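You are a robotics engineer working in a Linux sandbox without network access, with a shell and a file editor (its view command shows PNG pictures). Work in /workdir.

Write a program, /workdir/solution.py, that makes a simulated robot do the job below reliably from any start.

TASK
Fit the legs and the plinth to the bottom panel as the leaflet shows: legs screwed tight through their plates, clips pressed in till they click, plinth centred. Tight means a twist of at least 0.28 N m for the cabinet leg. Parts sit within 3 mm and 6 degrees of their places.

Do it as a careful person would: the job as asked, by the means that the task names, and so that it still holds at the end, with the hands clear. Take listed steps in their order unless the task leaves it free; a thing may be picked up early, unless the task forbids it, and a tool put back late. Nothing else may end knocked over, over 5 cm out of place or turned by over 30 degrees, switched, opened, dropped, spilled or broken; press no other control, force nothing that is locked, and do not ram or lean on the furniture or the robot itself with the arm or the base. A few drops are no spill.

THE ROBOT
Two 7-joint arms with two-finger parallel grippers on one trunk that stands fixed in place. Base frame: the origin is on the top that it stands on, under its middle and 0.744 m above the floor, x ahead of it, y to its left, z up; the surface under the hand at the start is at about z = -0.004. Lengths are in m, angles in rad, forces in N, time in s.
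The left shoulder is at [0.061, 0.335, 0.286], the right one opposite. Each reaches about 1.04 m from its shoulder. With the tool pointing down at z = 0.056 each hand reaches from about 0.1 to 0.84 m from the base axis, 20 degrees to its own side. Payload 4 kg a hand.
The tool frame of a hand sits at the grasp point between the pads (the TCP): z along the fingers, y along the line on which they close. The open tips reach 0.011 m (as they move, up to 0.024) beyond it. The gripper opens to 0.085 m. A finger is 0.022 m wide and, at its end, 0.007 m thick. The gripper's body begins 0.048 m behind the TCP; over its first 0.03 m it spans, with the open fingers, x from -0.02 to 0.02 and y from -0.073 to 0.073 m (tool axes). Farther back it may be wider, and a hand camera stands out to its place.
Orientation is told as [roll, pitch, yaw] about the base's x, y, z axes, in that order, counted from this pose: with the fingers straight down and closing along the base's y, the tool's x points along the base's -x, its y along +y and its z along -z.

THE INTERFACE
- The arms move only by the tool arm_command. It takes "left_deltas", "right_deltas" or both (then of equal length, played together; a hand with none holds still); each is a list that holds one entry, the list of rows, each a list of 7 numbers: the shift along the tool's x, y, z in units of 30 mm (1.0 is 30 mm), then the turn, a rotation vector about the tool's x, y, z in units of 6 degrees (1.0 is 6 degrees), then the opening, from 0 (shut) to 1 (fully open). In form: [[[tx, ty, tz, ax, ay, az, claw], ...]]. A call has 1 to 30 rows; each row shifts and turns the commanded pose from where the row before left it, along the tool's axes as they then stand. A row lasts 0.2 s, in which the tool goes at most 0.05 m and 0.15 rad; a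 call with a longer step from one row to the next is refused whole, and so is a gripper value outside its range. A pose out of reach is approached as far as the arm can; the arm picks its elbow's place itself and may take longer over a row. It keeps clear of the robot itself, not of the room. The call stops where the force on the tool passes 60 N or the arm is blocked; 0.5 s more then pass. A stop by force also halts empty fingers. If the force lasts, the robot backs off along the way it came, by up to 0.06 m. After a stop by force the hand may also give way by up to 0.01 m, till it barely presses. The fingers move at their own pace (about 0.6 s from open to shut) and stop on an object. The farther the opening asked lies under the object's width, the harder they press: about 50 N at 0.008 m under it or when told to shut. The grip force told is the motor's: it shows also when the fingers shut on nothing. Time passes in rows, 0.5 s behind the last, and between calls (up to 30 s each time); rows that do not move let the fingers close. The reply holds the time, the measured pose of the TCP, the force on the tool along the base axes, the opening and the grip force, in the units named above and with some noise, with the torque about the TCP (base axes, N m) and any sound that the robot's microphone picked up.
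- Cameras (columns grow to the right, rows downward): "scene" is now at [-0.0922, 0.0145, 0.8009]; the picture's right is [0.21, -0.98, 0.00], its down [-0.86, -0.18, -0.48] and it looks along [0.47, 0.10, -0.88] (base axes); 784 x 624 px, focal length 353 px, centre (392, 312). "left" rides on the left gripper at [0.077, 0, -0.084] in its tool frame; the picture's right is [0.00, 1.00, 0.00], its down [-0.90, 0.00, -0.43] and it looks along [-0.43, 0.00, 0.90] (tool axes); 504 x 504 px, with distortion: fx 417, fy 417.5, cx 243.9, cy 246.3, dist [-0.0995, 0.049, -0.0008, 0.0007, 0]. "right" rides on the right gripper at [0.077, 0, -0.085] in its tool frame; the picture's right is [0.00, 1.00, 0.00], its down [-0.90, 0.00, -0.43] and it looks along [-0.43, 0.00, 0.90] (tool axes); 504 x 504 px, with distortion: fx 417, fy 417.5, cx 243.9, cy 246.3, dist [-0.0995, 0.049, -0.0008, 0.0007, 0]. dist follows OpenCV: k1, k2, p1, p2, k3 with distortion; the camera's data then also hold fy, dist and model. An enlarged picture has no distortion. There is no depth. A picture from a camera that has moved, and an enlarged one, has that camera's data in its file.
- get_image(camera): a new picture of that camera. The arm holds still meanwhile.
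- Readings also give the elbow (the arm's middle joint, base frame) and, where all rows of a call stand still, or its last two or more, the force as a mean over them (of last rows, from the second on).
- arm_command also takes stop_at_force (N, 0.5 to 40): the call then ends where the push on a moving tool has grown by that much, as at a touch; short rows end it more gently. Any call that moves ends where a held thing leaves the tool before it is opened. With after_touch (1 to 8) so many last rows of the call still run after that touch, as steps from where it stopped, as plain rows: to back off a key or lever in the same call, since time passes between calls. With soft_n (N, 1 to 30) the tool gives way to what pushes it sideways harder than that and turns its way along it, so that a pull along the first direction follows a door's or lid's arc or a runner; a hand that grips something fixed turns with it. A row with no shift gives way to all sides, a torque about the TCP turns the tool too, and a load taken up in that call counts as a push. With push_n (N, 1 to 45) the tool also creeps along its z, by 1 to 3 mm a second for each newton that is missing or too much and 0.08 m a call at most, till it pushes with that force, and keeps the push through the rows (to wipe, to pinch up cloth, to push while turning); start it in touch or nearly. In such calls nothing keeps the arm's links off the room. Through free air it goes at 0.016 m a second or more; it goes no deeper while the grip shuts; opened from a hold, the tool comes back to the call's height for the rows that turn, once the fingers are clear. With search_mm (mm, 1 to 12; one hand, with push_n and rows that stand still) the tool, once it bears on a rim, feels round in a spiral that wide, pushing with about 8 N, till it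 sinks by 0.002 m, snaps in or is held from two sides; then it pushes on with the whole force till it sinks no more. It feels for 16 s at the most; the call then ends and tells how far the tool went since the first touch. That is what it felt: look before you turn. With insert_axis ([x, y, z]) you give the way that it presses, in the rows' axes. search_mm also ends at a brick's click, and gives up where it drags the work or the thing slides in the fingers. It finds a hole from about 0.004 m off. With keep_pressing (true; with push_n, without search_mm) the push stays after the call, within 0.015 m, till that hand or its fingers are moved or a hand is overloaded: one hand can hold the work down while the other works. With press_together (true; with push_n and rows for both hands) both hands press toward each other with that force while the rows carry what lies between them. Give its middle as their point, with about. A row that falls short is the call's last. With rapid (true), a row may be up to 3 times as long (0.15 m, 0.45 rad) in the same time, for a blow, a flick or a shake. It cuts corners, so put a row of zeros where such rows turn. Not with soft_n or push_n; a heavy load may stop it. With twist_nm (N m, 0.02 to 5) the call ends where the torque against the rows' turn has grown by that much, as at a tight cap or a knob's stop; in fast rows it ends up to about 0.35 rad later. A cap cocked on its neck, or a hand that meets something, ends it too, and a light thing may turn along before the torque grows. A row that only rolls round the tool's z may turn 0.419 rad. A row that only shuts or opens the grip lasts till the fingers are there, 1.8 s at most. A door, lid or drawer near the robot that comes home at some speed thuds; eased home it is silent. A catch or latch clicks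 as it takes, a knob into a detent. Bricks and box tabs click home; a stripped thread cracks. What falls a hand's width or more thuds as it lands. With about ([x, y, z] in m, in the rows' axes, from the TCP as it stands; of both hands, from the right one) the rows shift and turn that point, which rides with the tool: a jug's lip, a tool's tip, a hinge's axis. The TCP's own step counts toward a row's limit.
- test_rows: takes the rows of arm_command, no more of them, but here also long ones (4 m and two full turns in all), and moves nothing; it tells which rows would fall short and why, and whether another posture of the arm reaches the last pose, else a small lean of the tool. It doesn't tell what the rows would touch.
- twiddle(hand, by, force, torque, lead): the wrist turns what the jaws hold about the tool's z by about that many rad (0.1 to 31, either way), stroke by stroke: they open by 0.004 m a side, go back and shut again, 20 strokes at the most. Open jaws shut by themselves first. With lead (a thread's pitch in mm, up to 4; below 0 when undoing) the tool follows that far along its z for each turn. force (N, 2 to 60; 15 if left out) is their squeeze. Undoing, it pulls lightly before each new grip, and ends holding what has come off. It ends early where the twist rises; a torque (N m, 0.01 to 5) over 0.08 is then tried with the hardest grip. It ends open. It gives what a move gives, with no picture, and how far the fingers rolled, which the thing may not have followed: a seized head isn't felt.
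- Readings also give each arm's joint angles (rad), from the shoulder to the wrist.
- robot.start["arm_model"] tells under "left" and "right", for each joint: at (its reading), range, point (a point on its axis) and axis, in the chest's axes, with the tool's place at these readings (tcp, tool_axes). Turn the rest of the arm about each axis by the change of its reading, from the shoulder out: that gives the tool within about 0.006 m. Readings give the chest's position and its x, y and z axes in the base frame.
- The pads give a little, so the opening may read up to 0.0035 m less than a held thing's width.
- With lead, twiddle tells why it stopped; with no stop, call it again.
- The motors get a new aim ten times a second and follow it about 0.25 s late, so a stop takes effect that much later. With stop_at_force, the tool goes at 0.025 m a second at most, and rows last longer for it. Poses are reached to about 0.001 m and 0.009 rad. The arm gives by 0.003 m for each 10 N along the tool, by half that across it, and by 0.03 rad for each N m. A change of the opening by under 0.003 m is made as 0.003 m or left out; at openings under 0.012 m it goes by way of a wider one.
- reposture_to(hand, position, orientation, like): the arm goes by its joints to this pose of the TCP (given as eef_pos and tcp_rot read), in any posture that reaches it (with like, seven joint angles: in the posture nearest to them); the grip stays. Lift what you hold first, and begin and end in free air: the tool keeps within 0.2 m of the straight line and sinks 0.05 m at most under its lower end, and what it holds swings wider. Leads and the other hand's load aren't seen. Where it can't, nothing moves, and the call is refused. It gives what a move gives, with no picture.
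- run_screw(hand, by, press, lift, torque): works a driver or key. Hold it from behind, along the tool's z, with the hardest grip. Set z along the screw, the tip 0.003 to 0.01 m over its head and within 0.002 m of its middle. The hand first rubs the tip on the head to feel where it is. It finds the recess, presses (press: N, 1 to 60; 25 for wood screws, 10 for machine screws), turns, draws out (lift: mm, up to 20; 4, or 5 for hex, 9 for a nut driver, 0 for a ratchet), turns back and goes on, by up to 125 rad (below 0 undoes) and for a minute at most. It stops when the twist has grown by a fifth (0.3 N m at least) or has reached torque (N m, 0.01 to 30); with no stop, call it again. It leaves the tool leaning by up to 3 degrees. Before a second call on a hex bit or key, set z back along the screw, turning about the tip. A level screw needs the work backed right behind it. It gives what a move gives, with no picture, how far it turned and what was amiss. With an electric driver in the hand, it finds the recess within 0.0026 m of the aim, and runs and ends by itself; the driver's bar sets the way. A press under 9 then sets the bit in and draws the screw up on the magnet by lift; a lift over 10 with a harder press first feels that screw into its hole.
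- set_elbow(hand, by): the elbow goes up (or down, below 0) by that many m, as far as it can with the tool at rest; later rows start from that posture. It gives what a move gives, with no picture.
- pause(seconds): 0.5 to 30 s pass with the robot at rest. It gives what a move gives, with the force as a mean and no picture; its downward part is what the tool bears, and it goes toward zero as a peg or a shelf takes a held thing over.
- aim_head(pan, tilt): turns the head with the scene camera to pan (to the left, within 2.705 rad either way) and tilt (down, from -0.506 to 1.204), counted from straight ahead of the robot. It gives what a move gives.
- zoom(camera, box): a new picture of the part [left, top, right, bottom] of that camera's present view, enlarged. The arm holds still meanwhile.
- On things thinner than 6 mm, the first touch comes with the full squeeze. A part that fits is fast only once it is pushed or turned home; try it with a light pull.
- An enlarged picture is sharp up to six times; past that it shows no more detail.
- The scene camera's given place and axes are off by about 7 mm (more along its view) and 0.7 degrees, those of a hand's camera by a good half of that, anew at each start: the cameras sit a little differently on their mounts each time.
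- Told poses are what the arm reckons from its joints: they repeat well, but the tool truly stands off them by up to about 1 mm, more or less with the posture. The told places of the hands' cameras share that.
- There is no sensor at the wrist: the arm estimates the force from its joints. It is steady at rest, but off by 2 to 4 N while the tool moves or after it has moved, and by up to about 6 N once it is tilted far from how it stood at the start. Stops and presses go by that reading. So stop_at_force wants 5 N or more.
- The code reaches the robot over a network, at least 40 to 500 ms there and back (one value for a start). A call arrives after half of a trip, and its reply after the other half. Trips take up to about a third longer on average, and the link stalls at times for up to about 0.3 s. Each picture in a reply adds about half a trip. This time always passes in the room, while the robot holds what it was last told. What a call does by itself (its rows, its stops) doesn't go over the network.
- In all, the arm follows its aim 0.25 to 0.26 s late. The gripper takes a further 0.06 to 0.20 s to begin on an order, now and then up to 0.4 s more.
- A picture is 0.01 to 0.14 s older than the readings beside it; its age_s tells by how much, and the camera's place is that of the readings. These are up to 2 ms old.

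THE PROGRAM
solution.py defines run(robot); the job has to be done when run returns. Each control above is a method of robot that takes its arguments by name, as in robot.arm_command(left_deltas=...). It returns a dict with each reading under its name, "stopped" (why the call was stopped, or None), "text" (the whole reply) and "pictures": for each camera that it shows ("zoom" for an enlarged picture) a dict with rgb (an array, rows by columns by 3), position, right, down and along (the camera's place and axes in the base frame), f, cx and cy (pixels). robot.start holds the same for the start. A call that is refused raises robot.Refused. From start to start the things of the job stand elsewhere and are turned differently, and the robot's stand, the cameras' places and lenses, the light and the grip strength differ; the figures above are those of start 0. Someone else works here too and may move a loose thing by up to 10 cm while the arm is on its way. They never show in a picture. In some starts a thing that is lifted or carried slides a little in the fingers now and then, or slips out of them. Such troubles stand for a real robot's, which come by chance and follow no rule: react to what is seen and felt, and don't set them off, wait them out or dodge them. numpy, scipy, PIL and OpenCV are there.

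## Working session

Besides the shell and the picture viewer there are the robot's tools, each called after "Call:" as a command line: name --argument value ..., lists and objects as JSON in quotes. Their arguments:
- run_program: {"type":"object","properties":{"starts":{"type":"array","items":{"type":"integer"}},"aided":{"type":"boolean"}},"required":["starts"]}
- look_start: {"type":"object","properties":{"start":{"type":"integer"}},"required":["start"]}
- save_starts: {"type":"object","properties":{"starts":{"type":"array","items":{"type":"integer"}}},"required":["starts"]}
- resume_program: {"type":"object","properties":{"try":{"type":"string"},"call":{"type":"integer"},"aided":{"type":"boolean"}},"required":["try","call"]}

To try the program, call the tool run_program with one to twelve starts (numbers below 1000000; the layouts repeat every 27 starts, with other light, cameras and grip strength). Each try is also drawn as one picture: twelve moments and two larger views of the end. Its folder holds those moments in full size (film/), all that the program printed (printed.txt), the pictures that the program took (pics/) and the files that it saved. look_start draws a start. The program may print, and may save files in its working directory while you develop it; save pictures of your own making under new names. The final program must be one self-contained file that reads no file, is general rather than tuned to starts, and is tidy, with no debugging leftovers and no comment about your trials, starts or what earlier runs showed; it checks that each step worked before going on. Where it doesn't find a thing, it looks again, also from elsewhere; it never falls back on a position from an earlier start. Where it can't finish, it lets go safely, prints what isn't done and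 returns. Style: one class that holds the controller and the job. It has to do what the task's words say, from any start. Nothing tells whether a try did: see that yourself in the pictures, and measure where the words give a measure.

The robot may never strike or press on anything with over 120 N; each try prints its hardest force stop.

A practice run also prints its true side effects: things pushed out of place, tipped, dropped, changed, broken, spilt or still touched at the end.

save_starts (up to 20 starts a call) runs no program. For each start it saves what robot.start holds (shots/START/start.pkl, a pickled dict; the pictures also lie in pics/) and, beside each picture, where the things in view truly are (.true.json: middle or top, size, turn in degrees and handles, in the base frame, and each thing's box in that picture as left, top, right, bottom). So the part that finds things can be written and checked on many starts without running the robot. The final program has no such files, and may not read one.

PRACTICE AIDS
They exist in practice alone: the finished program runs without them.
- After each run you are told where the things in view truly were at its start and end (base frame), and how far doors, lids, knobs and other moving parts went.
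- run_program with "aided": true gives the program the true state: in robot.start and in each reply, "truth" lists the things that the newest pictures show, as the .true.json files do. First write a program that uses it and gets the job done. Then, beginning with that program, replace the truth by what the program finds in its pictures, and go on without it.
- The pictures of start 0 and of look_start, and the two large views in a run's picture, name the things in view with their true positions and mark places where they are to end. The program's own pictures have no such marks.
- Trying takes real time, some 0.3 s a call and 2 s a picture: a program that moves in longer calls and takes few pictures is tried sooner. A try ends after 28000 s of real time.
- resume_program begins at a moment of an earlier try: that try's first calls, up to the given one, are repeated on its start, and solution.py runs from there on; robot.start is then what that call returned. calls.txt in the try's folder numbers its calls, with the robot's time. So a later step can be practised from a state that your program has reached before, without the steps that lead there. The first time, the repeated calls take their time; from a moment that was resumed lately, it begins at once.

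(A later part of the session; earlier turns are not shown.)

```bash
cd /workdir && sed -n 232,252p src/n_job.py; cat src/m_robot.py
```

```text
            costs += grasps.cost + self.effort(hand, over)
            i, g = np.unravel_index(costs.argmin(), costs.shape)
            options.append(SimpleNamespace(cost=costs[i, g], hand=hand, grasp=grasps.pose[g], width=grasps.width[g],
                                           same=ways[i], play=play, over=over[i, g]))
        self.map_obstacles()
        if min(option.cost for option in options) == np.inf:
            raise RuntimeError(f"the {part.kind} is out of reach")
        return min(options, key=lambda option: option.cost)

    def plan_tightening(self, leg):
        """One hand's strokes about the leg, and the other's hold on another leg, clear of each other."""
        ways, grasps, holds = SAME_WAYS["leg"], GRASPS["leg"], {hand: [] for hand in HANDS}
        balls = hand_balls(grasps.width[0] + 0.014)
        for other in self.seated("leg"):
            self.map_obstacles(other)
            for hand in HANDS if other is not leg else ():
                costs, over = self.grasp_costs(hand, other.pose @ ways, grasps, grasps.width == grasps.width[0])
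                holds[hand] += [SimpleNamespace(cost=costs[i, g] + self.effort(hand, over[i, g]), hand=hand, part=other,
                                                grasp=grasps.pose[g], width=grasps.width[g], same=ways[i], play=0.007,
                                                over=over[i, g]) for i, g in np.argwhere(costs < 4)]
        self.map_obstacles(leg)


# ---------------------------------------------------------------- the robot and its job

FULL_OPENING = 0.085
HOVER = 0.075
PANEL_SHARE = 0.4
STEREO_STEPS = np.array([(0, 0, 0), (0.12, -0.07, 0), (-0.07, -0.12, 0)])
SWINGS = np.array([0, 0.3, -0.3, 0.65, -0.65])
FOLDS = [(-0.15, 0, 1.75, 0, 1.4), (0.15, 0, 1.2, 0, 1.7), (0.12, 0, 0.5, 0, 1.0), (0.45, 0, 0.7, 0, 1.7)]


class PlinthBaseJob:
    """Drives the two arms through the leaflet's steps. A step that goes wrong raises RuntimeError."""

    def __init__(self, robot):
        self.robot = robot
        self.state = dict(robot.start)
        chest = shift(self.state["chest position"])
        self.arm = {hand: make_arm(self.state["arm_model"][hand], chest) for hand in HANDS}
        self.opening = dict.fromkeys(HANDS, FULL_OPENING)
        self.held = dict.fromkeys(HANDS)
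        self.first = {camera: make_view(picture) for camera, picture in self.state["pictures"].items()}
        self.told_mount = {hand: inverse(self.tool(hand)) @ self.first[hand].pose for hand in HANDS}
        self.mount = dict(self.told_mount)
        self.bench = None
        self.top = 0.0
        self.heights = np.full(MAP_SIZE, TALLEST, np.float32)
        self.things = []
        self.panel = None
        self.mirages = []
        self.clicks = 0
        self.field = distance_field(self.heights)

    # ------------------------------------------------------------ readings and plain moves

    def call(self, name, **arguments):
        try:
            reply = getattr(self.robot, name)(**arguments)
        except self.robot.Refused as refusal:
            raise RuntimeError(f"{name} was refused: {refusal}") from None
        self.state.update(reply)
        self.clicks += any(word in str(reply.get("heard")) for word in ("snap", "click"))
        return reply

    def tool(self, hand):
        pose = shift(self.state[hand + "_eef_pos"])
        pose[:3, :3] = Rotation.from_euler("xyz", self.state[hand + "_tcp_rot"]).as_matrix()
        return pose @ FINGERS_DOWN

    def posture(self, hand):
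        return np.array(self.state[hand + "_joint angles"])

    def gap(self, hand):
        return self.state[hand + "_opening"]

    def force(self, hand):
        return np.array(self.state[hand + "_force"])

    def play(self, hand, steps, **options):
        """Play steps (poses, each in the frame of the one before) as rows; returns why they were stopped, if so."""
        claw = min(self.opening[hand] / FULL_OPENING, 1.0)
        rows = [[*map(float, place_of(step) / 0.03), *map(float, turn_of(step) / np.radians(6)), float(claw)]
                for step in steps]
        for first in range(0, len(rows), 30):
            reply = self.call("arm_command", **{hand + "_deltas": [rows[first:first + 30]]}, **options)
            if reply["stopped"]:
                return reply["stopped"]
        return None

    def line(self, hand, goal, pace=0.04, **options):
        """Go straight to a tool pose, by at most pace a row."""
        start = self.tool(hand)
        change = inverse(start) @ goal
        count = int(max(length(place_of(change)) / pace, length(turn_of(change)) / 0.13)) + 1
        share = np.linspace(0, 1, count + 1)
        poses = shift(share[:, None] * place_of(change)) @ turn(turn_of(change), share)
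        return self.play(hand, inverse(poses[:-1]) @ poses[1:], **options)

    def glide(self, hand, goal, pace=0.04):
        """A straight move through free air."""
        stopped = self.line(hand, goal, pace)
        if stopped:
            raise RuntimeError(stopped)

    def grip(self, hand, opening):
        self.opening[hand] = min(opening, FULL_OPENING)
        self.play(hand, [np.eye(4)])

    # ------------------------------------------------------------ keeping clear

    def map_obstacles(self, without=None):
        heights = self.heights.copy()
        for part in self.things:
            if part is not without:
                stamp(heights, SHAPES[part.kind], shift(-self.top * Z) @ part.pose)
        self.field = distance_field(heights)

    def moving_balls(self, hand, postures, balls):
        places, tools = forward(self.arm[hand], postures)
        return np.concatenate([link_balls(places), carried_balls(balls, tools)], 1)

    def body_balls(self, hand):
        return self.moving_balls(hand, self.posture(hand)[None], hand_balls(self.gap(hand)))[0]

    def load_balls(self, hand):
        """Balls in the tool's frame for the hand as it is now, with what it holds."""
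        balls, held = hand_balls(self.gap(hand)), self.held[hand]
        if held is None:
            return balls
        skin = apply(held.pose, SHAPES[held.kind].skin[:60])
        return np.vstack([balls, np.c_[skin, np.full(len(skin), 0.015 if held.kind == "plinth" else 0.005)]])

    def room_gap(self, balls):
        """For each set of balls (n, m, 4) the least gap to the wall, the mast and the things on the bench."""
        things = field_gap(self.field, balls - [0, 0, self.top, 0])
        wall = self.bench.back - 0.015 - balls[..., :3] @ self.bench.way - balls[..., 3]
        over = balls[..., 2] - self.top - balls[..., 3]
        over = np.where(balls[..., 3] < 0.0045, (over - 0.001) * 10, over)
        return np.minimum(np.minimum(np.minimum(things, wall), over).min(1), ball_gap(balls, MAST_BALLS))

    def hand_gap(self, balls, poses):
        balls = carried_balls(balls, poses)
        columns = np.vstack([column_balls(arm) for arm in self.arm.values()])
        return np.minimum(self.room_gap(balls), ball_gap(balls, columns))

    def arm_gap(self, hand, postures, balls=None):
        """The least gap that the arm keeps in each posture; with balls, also the hand, and to the other arm."""
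        other = other_hand(hand)
        places, tools = forward(self.arm[hand], postures)
        links = link_balls(places)
        wrist = np.c_[places[:, 5], np.full(len(places), 0.13)][:, None]
        gap = np.minimum(self.room_gap(links[:, 1:]),
                         ball_gap(np.concatenate([links, wrist], 1), column_balls(self.arm[other], 0.4)))
        if balls is None:
            return gap
        moving = np.concatenate([links, carried_balls(balls, tools)], 1)
        return np.minimum(np.minimum(gap, self.hand_gap(balls, tools)), ball_gap(moving, self.body_balls(other)) - 0.02)

    def best_posture(self, hand, paths, start):
        """For tool paths (n, k, 4, 4): the posture to begin each in, and its cost (infinite where there is none)."""
        count, stops = paths.shape[:2]
        poses = np.broadcast_to(paths[:, None], (count, len(SWINGS), stops, 4, 4)).reshape(-1, 4, 4)
        angles, room = solve_posture(self.arm[hand], poses, np.tile(np.repeat(SWINGS, stops), count))
        angles, room = angles.reshape(-1, stops, 7), room.reshape(-1, stops).min(1)
        fine = (room > 0.03) & (np.abs(np.diff(angles, axis=1)).max((1, 2), initial=0) < 1.0)
        cost = np.full(len(angles), np.inf)
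        if fine.any():
            gap = self.arm_gap(hand, angles[fine].reshape(-1, 7)).reshape(-1, stops).min(1)
            straight_wrist = (0.35 - np.abs(angles[fine, :, 5]).min(1)).clip(0)
            cost[fine] = (np.where(gap > 0.012, 0, np.inf) + 6 * (0.25 - room[fine]).clip(0) + 3 * straight_wrist
                          + (0 if start is None else 0.25 * np.abs(angles[fine, 0] - start).max(1)))
        cost = cost.reshape(count, -1) + np.abs(SWINGS)
        best = cost.argmin(1)
        return angles.reshape(count, -1, stops, 7)[np.arange(count), best, 0], cost.min(1)

    def route(self, hand, goal):
        """Postures that lead to the goal by clear, straight joint moves; none if there is no way."""
        arm, start, balls = self.arm[hand], self.posture(hand), self.load_balls(hand)
        random = np.random.default_rng(0)
        nodes = [start, goal]
        for end in (start, goal):
            for height in (0.06, 0.14, 0.25, 0.36):
                raised = shift(height * Z) @ forward(arm, end[None])[1]
                options = solve_posture(arm, np.repeat(raised, len(SWINGS), 0), SWINGS)[0]
                nodes.append(options[length(options - end).argmin()])
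        for share in random.uniform(0, 1, 120):
            node = start + (goal - start) * (share + random.normal(0, 0.25, 7)).clip(0, 1)
            nodes.append(node + random.normal([0, -0.4, 0, 0, 0, 0, 0], [0.3, 0.3, 0.1, 0.35, 0.3, 0.4, 0.1]))
        nodes = np.array(nodes).clip(arm.low + 0.01, arm.high - 0.01)
        gaps = self.arm_gap(hand, nodes, balls)
        if gaps[1] < 0:
            return []
        keep = (gaps > 0.03) | (np.arange(len(nodes)) < 2)
        nodes, gaps = nodes[keep], gaps[keep]
        apart = np.abs(nodes[:, None] - nodes[None])
        costs, cleared = apart.max(2) + 0.1 * apart.sum(2) + 0.4, set()
        for _ in range(400):
            before = dijkstra(costs, indices=0, return_predecessors=True)[1]
            if before[1] < 0:
                break
            chain = [1]
            while chain[0] != 0:
                chain.insert(0, before[chain[0]])
            for a, b in zip(chain, chain[1:]):
                if (a, b) not in cleared:
                    way = np.linspace(nodes[a], nodes[b], int(apart[a, b].max() / 0.04) + 3)
                    gone = np.linspace(0, apart[a, b].max(), len(way))
                    wanted = np.minimum(gaps[a] + 0.04 * gone, gaps[b] + 0.04 * gone[::-1]).clip(None, 0.024) - 0.004
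                    if (self.arm_gap(hand, way, balls) < wanted).any():
                        costs[a, b] = costs[b, a] = np.inf
                        break
                    cleared.add((a, b))
            else:
                return list(nodes[chain[1:]])
        return []

    def swing_to(self, hand, goal):
        """A straight joint move, in halves wherever the tool would stray far from a straight line."""
        start = self.posture(hand)
        poses = forward(self.arm[hand], np.linspace(start, goal, 21))[1]
        path = place_of(poses)
        stray = length(path - np.linspace(path[0], path[-1], 21)).max()
        if stray > 0.16 or path[:, 2].min() < path[[0, -1], 2].min() - 0.035:
            self.swing_to(hand, (start + goal) / 2)
            self.swing_to(hand, goal)
            return
        angles = Rotation.from_matrix((poses[-1] @ FINGERS_DOWN)[:3, :3]).as_euler("xyz")
        reply = self.call("reposture_to", hand=hand, position=path[-1].tolist(), orientation=angles.tolist(),
                          like=goal.tolist())
        if reply["stopped"]:
            raise RuntimeError(reply["stopped"])

    def travel(self, hand, goal):
        nodes = self.route(hand, goal)
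        for node in nodes:
            self.swing_to(hand, node)
        return bool(nodes)

    def make_room(self, hand, wanted):
        """Fold the arm away from the balls, with as little travel as will do."""
        arm, now = self.arm[hand], self.posture(hand)
        options = np.array([[bearing, *fold, 0] for bearing in np.arange(-2.8, 2.9, 0.2) for fold in FOLDS]) * arm.sense
        options[:, 6] = now[6].clip(-2.5, 2.5)
        balls = self.load_balls(hand)
        options = np.vstack([now, options[self.arm_gap(hand, options, balls) > 0.035]])
        apart = ball_gap(self.moving_balls(hand, options, balls[balls[:, 3] > 0.01]), wanted[wanted[:, 3] > 0.01])
        cost = np.abs(options - now).max(1) + 12 * (0.2 - apart).clip(0)
        for goal in options[np.argsort(cost)[:6]]:
            if np.abs(goal - now).max() < 0.1 or self.travel(hand, goal):
                return

    def go(self, hand, goal):
        """Bring the arm to a posture; the other one gives way first if it stands anywhere near."""
        moving = self.moving_balls(hand, np.linspace(self.posture(hand), goal, 12), self.load_balls(hand))
        gaps = ball_gap(moving, self.body_balls(other_hand(hand)))
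        if gaps[3:].min() < 0.05 or gaps[-1] < 0.14:
            self.make_room(other_hand(hand), np.vstack(moving))
        if not self.travel(hand, goal):
            raise RuntimeError(f"no clear way for the {hand} arm")

    # ------------------------------------------------------------ looking

    def robot_balls(self, camera):
        """The balls of the robot that may hide something from a camera, but for those of its own hand."""
        balls = [MAST_BALLS[:-1] if camera == "scene" else MAST_BALLS]
        for hand in HANDS:
            links = link_balls(forward(self.arm[hand], self.posture(hand)[None])[0])[0]
            balls += [column_balls(self.arm[hand]), links if hand == camera else self.body_balls(hand)]
        return np.vstack(balls)

    def look(self, camera, points=None):
        """A picture, enlarged round the points if there are any, with what the robot hides marked blind."""
        size = self.first[camera].size
        low, high = np.zeros(2), size
        if points is not None:
            lens = SimpleNamespace(pose=self.tool(camera) @ self.mount[camera], f=0.98 * self.first[camera].f,
                                   centre=self.first[camera].centre)
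            pixels = project(lens, points).clip(0, size)
            side = min(max(np.ptp(pixels, axis=0).max() + 30, 110), size.min())
            low = ((pixels.min(0) + pixels.max(0) - side) / 2).clip(0, size - side)
            high = low + side
        picture = self.call("zoom", camera=camera, box=[int(v) for v in (*low, *high)])["pictures"]["zoom"]
        if camera == "scene":
            view = make_view(picture)
        else:
            view = make_view(picture, inverse(self.told_mount[camera]) @ self.mount[camera])
            view.tool = view.pose @ inverse(self.mount[camera])
            for corners in finger_blocks(self.gap(camera)):
                hide(view, apply(view.tool, corners))
        hide_balls(view, self.robot_balls(camera))
        return view

    def calibrate(self, hand):
        """Find how the hand's camera truly sits, from where it sees the finger pads."""
        self.grip(hand, 0.06)
        pads, tool = make_pads(self.gap(hand)), self.tool(hand)
        view = self.look(hand)
        view.blind[:] = 0
        index, _, normals, _ = drawn_edges(pads, view.tool, view)
        shifts = grid(0.012, 0.012, 0.016, step=0.0012) @ view.pose[:3, :3].T
        scores = score_shifts(edge_maps(scaled(view.colour, 0.4)), 0.4, view, apply(view.tool, pads.edge[index]),
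                              direction_layers(normals), shifts)
        slack = np.diag([0.004 ** -2] * 3 + [0.015 ** -2] * 3)
        fits = [fit_pose(pads, guess, [view], (2, 1.5, 1, 0.7, 0.7), slack)
                for guess in shift(shifts[np.argsort(-scores)[:8]]) @ view.tool]
        pose = max(fits, key=lambda fit: fit[1])[0]
        self.mount[hand] = inverse(pose) @ view.pose
        views = [self.look(hand, apply(tool, corners)) for corners in pads.pieces]
        for view in views:
            view.blind[:] = 0
        pose, share = fit_pose(pads, views[0].tool, views, (0.8, 0.6, 0.4, 0.3, 0.25, 0.25), slack)
        self.mount[hand] = inverse(pose) @ views[0].pose
        self.grip(hand, FULL_OPENING)
        return share

    def find_wall(self):
        views = []
        for pan in (-0.9, 0.0, 0.9):
            self.call("aim_head", pan=pan, tilt=1.15)
            views.append(self.look("scene"))
        self.bench = find_bench(views)

    def find_viewpoint(self, target, distance, hands=HANDS):
        """The hand and posture that put a camera most nearly over the target, with room to shift about."""
        leans = [(0, 0)] + list(itertools.product((0.2, 0.4, 0.65), np.arange(8) * np.pi / 4))
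        lean, bearing, roll = np.array([(*pair, r) for pair in leans for r in np.arange(12) * np.pi / 6]).T
        cameras = (shift(target) @ turn(Z, bearing) @ turn(Y, lean) @ turn(Z, roll - bearing) @ shift(distance * Z)
                   @ turn(X, np.pi - 0.08))
        sight = target + np.linspace(0.15, 1, 12)[:, None] * (place_of(cameras) - target)[:, None]
        sight = np.concatenate([sight, np.full(sight.shape[:2] + (1,), 0.02)], -1)
        fixed = np.vstack([MAST_BALLS] + [column_balls(arm) for arm in self.arm.values()])
        hidden = (np.minimum(field_gap(self.field, sight[:, 2:] - [0, 0, self.top, 0]).min(1), ball_gap(sight, fixed)) < 0)
        options = []
        for hand in hands:
            paths = cameras[:, None] @ shift(STEREO_STEPS * distance) @ inverse(self.mount[hand])
            gap = self.hand_gap(hand_balls(FULL_OPENING), paths.reshape(-1, 4, 4)).reshape(len(paths), -1).min(1)
            clear = np.flatnonzero(gap > 0.02)
            if len(clear):
                postures, cost = self.best_posture(hand, paths[clear], self.posture(hand))
                cost += 2 * lean[clear] + 5 * hidden[clear] + length(target - self.arm[hand].points[0])
                options.append((cost.min(), hand, postures[cost.argmin()]))
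        cost, hand, posture = min(options, key=lambda option: option[0], default=(np.inf, None, None))
        if cost == np.inf:
            raise RuntimeError("no camera can be brought over that place")
        return hand, posture

    def scan(self, target, distance):
        hand, posture = self.find_viewpoint(target, distance)
        self.go(hand, posture)
        if self.opening[hand] < FULL_OPENING and self.held[hand] is None:
            self.grip(hand, FULL_OPENING)
        camera = self.tool(hand) @ self.mount[hand]
        views = [self.look(hand)]
        for step in STEREO_STEPS[1:] * distance:
            self.glide(hand, camera @ shift(step) @ inverse(self.mount[hand]))
            views.append(self.look(hand))
        prepare(views)
        return views

    def survey(self, centre, half, distance):
        """Scan the bench on either side of a point, each time where the most is still unseen."""
        spots = grid(half, 0.35, 0, step=0.025) @ [self.bench.along, self.bench.way, Z]
        spots += (centre @ self.bench.along) * self.bench.along + (self.bench.back - 0.385) * self.bench.way
        nearness = np.exp(-(length(spots[:, None] - spots) / (0.4 * distance)) ** 4)
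        unseen, target = np.ones(len(spots)), centre
        while (nearness @ unseen).max() > 80 * distance ** 2:
            target = spots[(nearness @ unseen * (1 - 0.3 * length(spots - target))).argmax()]
            unseen[length(spots - target) < 0.08] = 0
            nearness[length(spots - target) < 0.1] = 0
            try:
                views = self.scan(target + 0.03 * Z, distance)
            except RuntimeError:
                continue
            unseen[in_sight(views[0], project(views[0], spots), 12)] = 0
            yield views
```

```bash
cd /workdir && cat src/a_geom.py src/b_shapes.py src/c_vision.py
```

```text
import itertools
from types import SimpleNamespace

import cv2
import numpy as np
from scipy.ndimage import distance_transform_edt
from scipy.sparse.csgraph import dijkstra
from scipy.spatial import ConvexHull
from scipy.spatial.transform import Rotation

HANDS = ("left", "right")
X, Y, Z = np.eye(3)
FINGERS_DOWN = np.diag([-1.0, 1.0, -1.0, 1.0])


# ---------------------------------------------------------------- poses

def unit(v):
    return v / np.maximum(np.linalg.norm(v, axis=-1, keepdims=True), 1e-12)


def shift(v):
    """The 4x4 pose (or poses) of a plain shift."""
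    v = np.asarray(v, float)
    pose = np.tile(np.eye(4), v.shape[:-1] + (1, 1))
    pose[..., :3, 3] = v
    return pose


def turn(axis, angle=1.0):
    """The 4x4 pose (or poses) of a turn by the rotation vector axis * angle."""
    vectors = np.asarray(angle, float)[..., None] * axis
    pose = np.tile(np.eye(4), vectors.shape[:-1] + (1, 1))
    matrices = Rotation.from_rotvec(vectors.reshape(-1, 3)).as_matrix()
    pose[..., :3, :3] = matrices.reshape(vectors.shape[:-1] + (3, 3))
    return pose


def inverse(pose):
    return np.linalg.inv(pose)


def apply(pose, points):
    """Points (n, 3) carried by a pose, or by each of many poses."""
    return points @ np.swapaxes(pose[..., :3, :3], -1, -2) + pose[..., None, :3, 3]


def place_of(pose, point=(0.0, 0.0, 0.0)):
    return pose[..., :3, :3] @ np.asarray(point, float) + pose[..., :3, 3]


def turn_of(pose):
    return Rotation.from_matrix(pose[..., :3, :3]).as_rotvec()


def heading(v):
    return np.arctan2(v[..., 1], v[..., 0])


def wrap(angle):
    return (angle + np.pi) % (2 * np.pi) - np.pi


def length(v):
    return np.linalg.norm(v, axis=-1)


# ---------------------------------------------------------------- shapes (drawn in mm)

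def lathe(profile, at=(0, 0), sides=40):
    """The corners of a round body with the given (radius, z) profile."""
    a = np.arange(sides) * 2 * np.pi / sides
    return np.vstack([np.c_[at[0] + r * np.cos(a), at[1] + r * np.sin(a), np.full(sides, z)] for r, z in profile])


def block(xs, ys, zs):
    return np.array(list(itertools.product(xs, ys, zs)), float)


def inside(solids, points):
    found = np.zeros(len(points), bool)
    for planes in solids:
        found |= (points @ planes[:, :3].T + planes[:, 3]).max(1) < 0
    return found


def crossed(solids, points, target):
    """Which of the lines from the points to the target pass through one of the convex solids."""
    found = np.zeros(len(points), bool)
    for planes in solids:
        start = points @ planes[:, :3].T + planes[:, 3] + 5e-5
        rate = (target - points) @ planes[:, :3].T
        at = -start / np.where(np.abs(rate) < 1e-12, 1e-12, rate)
        found |= np.where(rate < -1e-12, at, 0).max(1).clip(0) < np.where(rate < -1e-12, 1, at).min(1).clip(None, 1)
    return found


def make_shape(pieces, holes=(), spacing=2.0):
    """A model of convex pieces [(corners, colour)] and holes [(x, y, z, radius, +-1)], with points on its edges."""
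    hulls = [ConvexHull(corners * 1e-3) for corners, _ in pieces]
    solids = [np.unique(hull.equations.round(7), axis=0) for hull in hulls]
    rows = []
    for hull in hulls:
        for i, neighbours in enumerate(hull.neighbors):
            for j in neighbours[neighbours > i]:
                n1, n2 = hull.equations[i, :3], hull.equations[j, :3]
                if n1 @ n2 < 0.9999:
                    a, b = hull.points[np.intersect1d(hull.simplices[i], hull.simplices[j])]
                    count = max(1, round(length(b - a) * 1e3 / spacing))
                    rows += [(a + (b - a) * (k + 0.5) / count, (b - a) / count, n1, n2) for k in range(count)]
    rows = np.array(rows)
    point, n1, n2 = rows[:, 0], rows[:, 2], rows[:, 3]
    filled = sum(inside(solids, point + 2e-4 * way).astype(int) for way in (n1 + n2, n1 - 0.9 * n2, n2 - 0.9 * n1))
    rows = list(rows[filled % 2 == 0])
    for x, y, z, radius, side in holes:
        for a in np.arange(16) * np.pi / 8:
            out = np.array([np.cos(a), np.sin(a), 0.0]) * radius * 1e-3
            rows.append(np.array([np.array([x, y, z]) * 1e-3 + out, np.cross(Z, out) * np.pi / 8, side * Z, side * Z]))
    rows = np.array(rows)
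    random = np.random.default_rng(0)
    faces = np.concatenate([hull.points[hull.simplices] for hull in hulls])
    area = length(np.cross(faces[:, 1] - faces[:, 0], faces[:, 2] - faces[:, 0]))
    pick = random.choice(len(faces), 300, p=area / area.sum())
    skin = np.einsum("nk,nkj->nj", random.dirichlet([1, 1, 1], len(pick)), faces[pick])
    outward = np.concatenate([hull.equations[:, :3] for hull in hulls])[pick]
    colour = np.concatenate([np.full(len(hull.simplices), c) for hull, (_, c) in zip(hulls, pieces)])[pick]
    return SimpleNamespace(
        solids=solids, pieces=[hull.points[hull.vertices] for hull in hulls],
        corners=np.vstack([hull.points[hull.vertices] for hull in hulls]),
        edge=rows[:, 0], along=rows[:, 1], n1=rows[:, 2], n2=rows[:, 3],
        sharp=~((0.8 < (rows[:, 2] * rows[:, 3]).sum(1)) & ((rows[:, 2] * rows[:, 3]).sum(1) < 0.9999)),
        skin=skin, outward=outward, colour=colour)


DARK, RED, METAL, WHITE, GREY, WOOD = range(6)
SOCKETS = np.array([(x, y, 0) for x in (-112, 112) for y in (-50, 50)]) * 1e-3
CLIP_SEATS = np.array([(x, -88, 0) for x in (-50, 50)]) * 1e-3
PANEL_HOLES = ([(x * 1e3, y * 1e3, 0, 8, 1) for x, y, _ in SOCKETS]
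               + [(x * 1e3 + np.sign(x) * 34, y * 1e3, 0, 3.5, 1) for x, y, _ in SOCKETS]
               + [(x * 1e3 + side, y * 1e3, 0, 3.5, 1) for x, y, _ in CLIP_SEATS for side in (-11, 11)])

# Each part's origin lies on the face that bears when it is fitted; its z then points up.
SHAPES = {
    "panel": make_shape([(block((-160, 160), (-100, 100), (-16, 0)), WHITE)], PANEL_HOLES, 6),
    "plate": make_shape(
        [(lathe([(24, 0), (24, 6)]), DARK), (lathe([(17, 6), (17, 20)]), DARK),
         (np.array([(x, s * y, z) for x, y in ((10, 20), (40, 10), (42, 8.6), (43, 6.2))
                    for s in (-1, 1) for z in (0, 6)]), DARK),
         (lathe([(6, -8), (7.5, -6.5), (7.5, 0)], sides=20), DARK),
         (lathe([(2, -8), (3, -6.5), (3, 0)], (34, 0), 12), DARK)],
        [(0, 0, 20, 4.6, 1), (0, 0, -8, 4.6, -1)]),
    "leg": make_shape(
        [(lathe([(3, -32), (3.9, -31), (3.9, 0)], sides=16), METAL), (lathe([(15, 0), (15, 48)]), METAL),
         (lathe([(20.7, 48), (20.7, 64)]), DARK)]),
    "clip": make_shape(
        [(block((-16.9, 16.9), ys, zs), RED)
         for ys, zs in (((-9.35, 9.35), (0.15, 4)), ((5.65, 9.35), (4, 23.85)), ((-9.35, -5.65), (4, 23.85)))]
        + [(lathe([(1.8, -7), (3, -5), (3, 0)], (x, 0), 12), RED) for x in (-11, 11)]),
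    "plinth": make_shape([(block((-150, 150), (-5, 5), (0, 76)), GREY)], spacing=5),
    "rest": make_shape([(block((-100, 100), (-18, 18), (-6, 20)), WOOD)], spacing=5),
    "plate holder": make_shape([(block((-100, 100), (-110, 110), (-14, 0)), WOOD)], spacing=6),
    "leg holder": make_shape([(block((-75, 75), (-75, 75), (-40, 0)), WOOD)], spacing=6),
}


def make_pads(opening):
    """The two finger pads in the tool's frame."""
    tip = finger_reach(opening) * 1e3
    arc = [(6 + 5 * np.cos(a), tip - 5 + 5 * np.sin(a)) for a in np.linspace(0, np.pi / 2, 6)] + [(11, tip - 37.5)]
    return make_shape([(np.array([(s * x, side * (opening * 500 + y), z) for x, z in arc for s in (-1, 1)
                                  for y in (0, 6.5)]), DARK) for side in (-1, 1)])


def finger_reach(opening):
    """How far the finger tips stand beyond the TCP: the pads swing on links of 57 mm."""
    return np.sqrt(0.0572 ** 2 - (opening / 2 - 0.0053) ** 2) - 0.0326


def finger_blocks(opening):
    """Corners of blocks in the tool's frame that hold the fingers, as far as the hand's camera sees them."""
    y, z = opening * 500, finger_reach(opening) * 1e3
    blocks = [block((-11.3, 11.3), (y - 0.4, y + 7), (z - 38, z)), block((-8, 8), (y + 5, y + 15), (z - 45, z - 9)),
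              np.vstack([block((-20, 20), (y - 0.5, y + 22), (z - 50, z - 37)), block((-20, 20), (5, 70), (-75,))])]
    return [corners * [1, side, 1] * 1e-3 for corners in blocks for side in (-1, 1)]


# ---------------------------------------------------------------- pictures

def make_view(picture, correction=np.eye(4)):
    """A picture with its camera's pose, and its colours as brightness, redness and yellowness."""
    pose = shift(picture["position"])
    pose[:3, :3] = Rotation.from_matrix(np.c_[picture["right"], picture["down"], picture["along"]]).as_matrix()
    mix = np.array([[0.3, 0.4, 0.3], [1, -1, 0], [0, 1, -1]], np.float32)
    colour = cv2.transform(np.log(np.asarray(picture["rgb"], np.float32) + 10), mix)
    soft = cv2.GaussianBlur(colour, (0, 0), 0.7) * np.float32([0.9, 1.5, 1.1])
    return SimpleNamespace(rgb=picture["rgb"], colour=colour, soft=soft, pose=pose @ correction, f=picture["f"],
                           centre=np.array([picture["cx"], picture["cy"]]) - 0.5,
                           size=np.array(colour.shape[1::-1]), blind=np.zeros(colour.shape[:2], np.uint8))


def project(view, points):
    local = (points - view.pose[:3, 3]) @ view.pose[:3, :3]
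    return local[..., :2] / np.maximum(local[..., 2:], 1e-3) * view.f + view.centre


def back_project(view, pixels, height):
    """Where the rays through the pixels meet the level plane at that height."""
    flat = (np.asarray(pixels, float) - view.centre) / view.f
    rays = np.concatenate([flat, np.ones_like(flat[..., :1])], -1) @ view.pose[:3, :3].T
    eye = view.pose[:3, 3]
    return eye + rays * ((height - eye[2]) / np.minimum(rays[..., 2], -1e-3))[..., None]


def in_sight(view, pixels, border=2):
    ok = ((pixels > border) & (pixels < view.size - 1 - border)).all(-1)
    index = np.where(ok[..., None], pixels, 0).round().astype(int)
    return ok & (view.blind[index[..., 1], index[..., 0]] == 0)


def hide(view, corners):
    """Mark the part of the picture that a convex body hides."""
    local = apply(inverse(view.pose), corners)
    pixels = local[:, :2] / np.maximum(local[:, 2], 0.05 * length(local))[:, None] * view.f + view.centre
    cv2.fillConvexPoly(view.blind, cv2.convexHull(pixels.round().astype(np.int32)), 1)


def hide_balls(view, balls):
    ring = lathe([(1, 0)], sides=16)
    for ball in balls:
        sight = ball[:3] - place_of(view.pose)
        if sight @ view.pose[:3, 2] > 0.3 * length(sight) and length(sight) > 1.2 * ball[3]:
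            across = unit(np.cross(sight, view.pose[:3, 0]))
            axes = np.array([across, np.cross(unit(sight), across), unit(sight)])
            hide(view, ball[:3] + (1.08 * ball[3] + 0.004) * ring @ axes)


def sample(image, pixels):
    pixels = np.asarray(pixels, np.float32)
    return cv2.remap(image, pixels, None, cv2.INTER_LINEAR, borderMode=cv2.BORDER_REPLICATE)


def visible_edges(shape, eye):
    """The numbers of the edge points that an eye (in the shape's frame) sees."""
    sight = eye - shape.edge
    front1, front2 = (sight * shape.n1).sum(1) > 0, (sight * shape.n2).sum(1) > 0
    index = np.flatnonzero((front1 != front2) | (front1 & shape.sharp))
    return index[~crossed(shape.solids, shape.edge[index], eye)]


def drawn_edges(shape, pose, view):
    """The shape's edge points in a picture: numbers, pixels, normals, and whether they are on the outline."""
    eye = place_of(inverse(pose) @ view.pose)
    index = visible_edges(shape, eye)
    index = index[in_sight(view, project(view, apply(pose, shape.edge[index])))]
    points = shape.edge[index]
    pixels = project(view, apply(pose, points))
    along = unit(project(view, apply(pose, points + 0.1 * shape.along[index])) - pixels)
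    sight = unit(points - eye)
    side = 4e-4 * unit(np.cross(sight, shape.along[index]))
    outline = ~(crossed(shape.solids, points + side + 0.4 * sight, eye)
                & crossed(shape.solids, points - side + 0.4 * sight, eye))
    return index, pixels, along[:, ::-1] * [1, -1], outline


def find_edges(image, pixels, normals, reach):
    """For each pixel the offset along its normal to the best sharp edge within reach, and that edge's contrast."""
    steps = np.arange(-int(reach / 0.5) - 7, int(reach / 0.5) + 8) * 0.6
    line = pixels[:, None] + steps[:, None] * normals[:, None]
    aside = (normals[:, ::-1] * [1, -1])[:, None]
    profile = sum(sample(image, line + k * aside) for k in (-2.4, -0.8, 0.8, 2.4)) / 4
    change = profile[:, 4:] - profile[:, :-4]
    around = ((change[:, 8:] + change[:, :-8]) * unit(change[:, 4:-4])).sum(2) / 2
    size, steps = length(change[:, 4:-4]), steps[7:-7]
    peak = (size[:, 1:-1] >= size[:, :-2]) & (size[:, 1:-1] >= size[:, 2:])
    contrast = peak * (size - around.clip(0) - 0.025).clip(0)[:, 1:-1]
    rows, best = np.arange(len(pixels)), (contrast / (contrast + 0.15) * np.exp(-(steps / reach) ** 2)).argmax(1)
    a, b, c = (size[rows, best + k] for k in range(3))
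    return steps[best] + 0.3 * ((a - c) / np.minimum(a - 2 * b + c, -1e-9)).clip(-1, 1), contrast[rows, best]


def fit_pose(shape, pose, views, spans=(4, 3, 2, 1.2, 0.8, 0.6), slack=None):
    """Draw the shape's edges on to those in the pictures, looking as far as the spans (mm) say.

    slack is the 6x6 stiffness that ties the pose (shift and turn in its own frame) to the first guess.
    Returns the pose and the share of the edges that were found in place.
    """
    guess = pose
    slack = np.diag([0.02 ** -2] * 3 + [0.4 ** -2] * 3) if slack is None else slack
    share = 0.0
    for span in np.array(spans) * 1e-3:
        off = inverse(guess) @ pose
        matrix, vector = slack.copy(), -slack @ np.r_[place_of(off), turn_of(off)]
        found = total = 0.0
        for view in views:
            index, pixels, normals, outline = drawn_edges(shape, pose, view)
            if len(index) < 8:
                continue
            points = shape.edge[index]
            scale = view.f / length(apply(pose, points) - place_of(view.pose)).mean()
            reach = max(span * scale, 2.5)
            offset, contrast = find_edges(view.soft, pixels, normals, reach)
            worth = np.where(outline, 1.0, 0.5)
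            trust = contrast ** 2 / (contrast ** 2 + 0.04 ** 2) / (1 + (offset / (0.4 * reach)) ** 2) ** 2
            moves = [np.broadcast_to(axis, points.shape) for axis in np.eye(3)] + [np.cross(axis, points) for axis in np.eye(3)]
            slopes = np.stack([((project(view, apply(pose, points + 1e-5 * move)) - pixels) * normals).sum(1) * 1e5
                               for move in moves], 1)
            weighted = slopes.T * worth * trust / reach ** 2
            matrix += weighted @ slopes
            vector += weighted @ offset
            found, total = found + worth @ trust, total + worth.sum()
        if total == 0:
            return guess, 0.0
        step = np.linalg.solve(matrix, vector)
        pose, share = pose @ shift(step[:3]) @ turn(step[3:]), found / total
    return pose, share


def scaled(image, zoom):
    return cv2.resize(image, None, fx=zoom, fy=zoom, interpolation=cv2.INTER_AREA)


def edge_maps(image):
    """For eight directions, how near each pixel is to an edge across it."""
    image = (image - 0.8 * cv2.GaussianBlur(image, (0, 0), 2)) * np.float32([1.3, 2.2, 1.6])
    across, down = (cv2.Sobel(image, cv2.CV_32F, k, 1 - k, scale=0.25) for k in (1, 0))
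    cosine, sine = (across ** 2 - down ** 2).sum(2), (2 * across * down).sum(2)
    power = np.hypot(cosine, sine) + 1e-9
    maps = []
    for angle in np.arange(8) * np.pi / 4:
        agree = ((cosine * np.cos(angle) + sine * np.sin(angle)) / power).clip(0) ** 2
        spread = cv2.dilate((agree * power / (power + 0.12 ** 2)).astype(np.float32), np.ones((3, 3)))
        maps.append(cv2.GaussianBlur(spread, (0, 0), 0.8))
    return np.array(maps)


def score_shifts(maps, zoom, view, points, layers, shifts):
    """For each shift of the points, the mean of the maps' values under them."""
    pixels = (project(view, points.astype(np.float32) + shifts[:, None].astype(np.float32)) + 0.5) * zoom
    column, row = np.moveaxis(pixels.astype(int), -1, 0)
    return maps[layers, row.clip(0, maps.shape[1] - 1), column.clip(0, maps.shape[2] - 1)].mean(1)


def direction_layers(normals):
    return np.round(heading(normals) * 8 / np.pi).astype(int) % 8


def grid(*spans, step):
    """Shifts in steps, up to each span either way."""
    return block(*[np.arange(-(span // step), span // step + 1) * step for span in spans])
```

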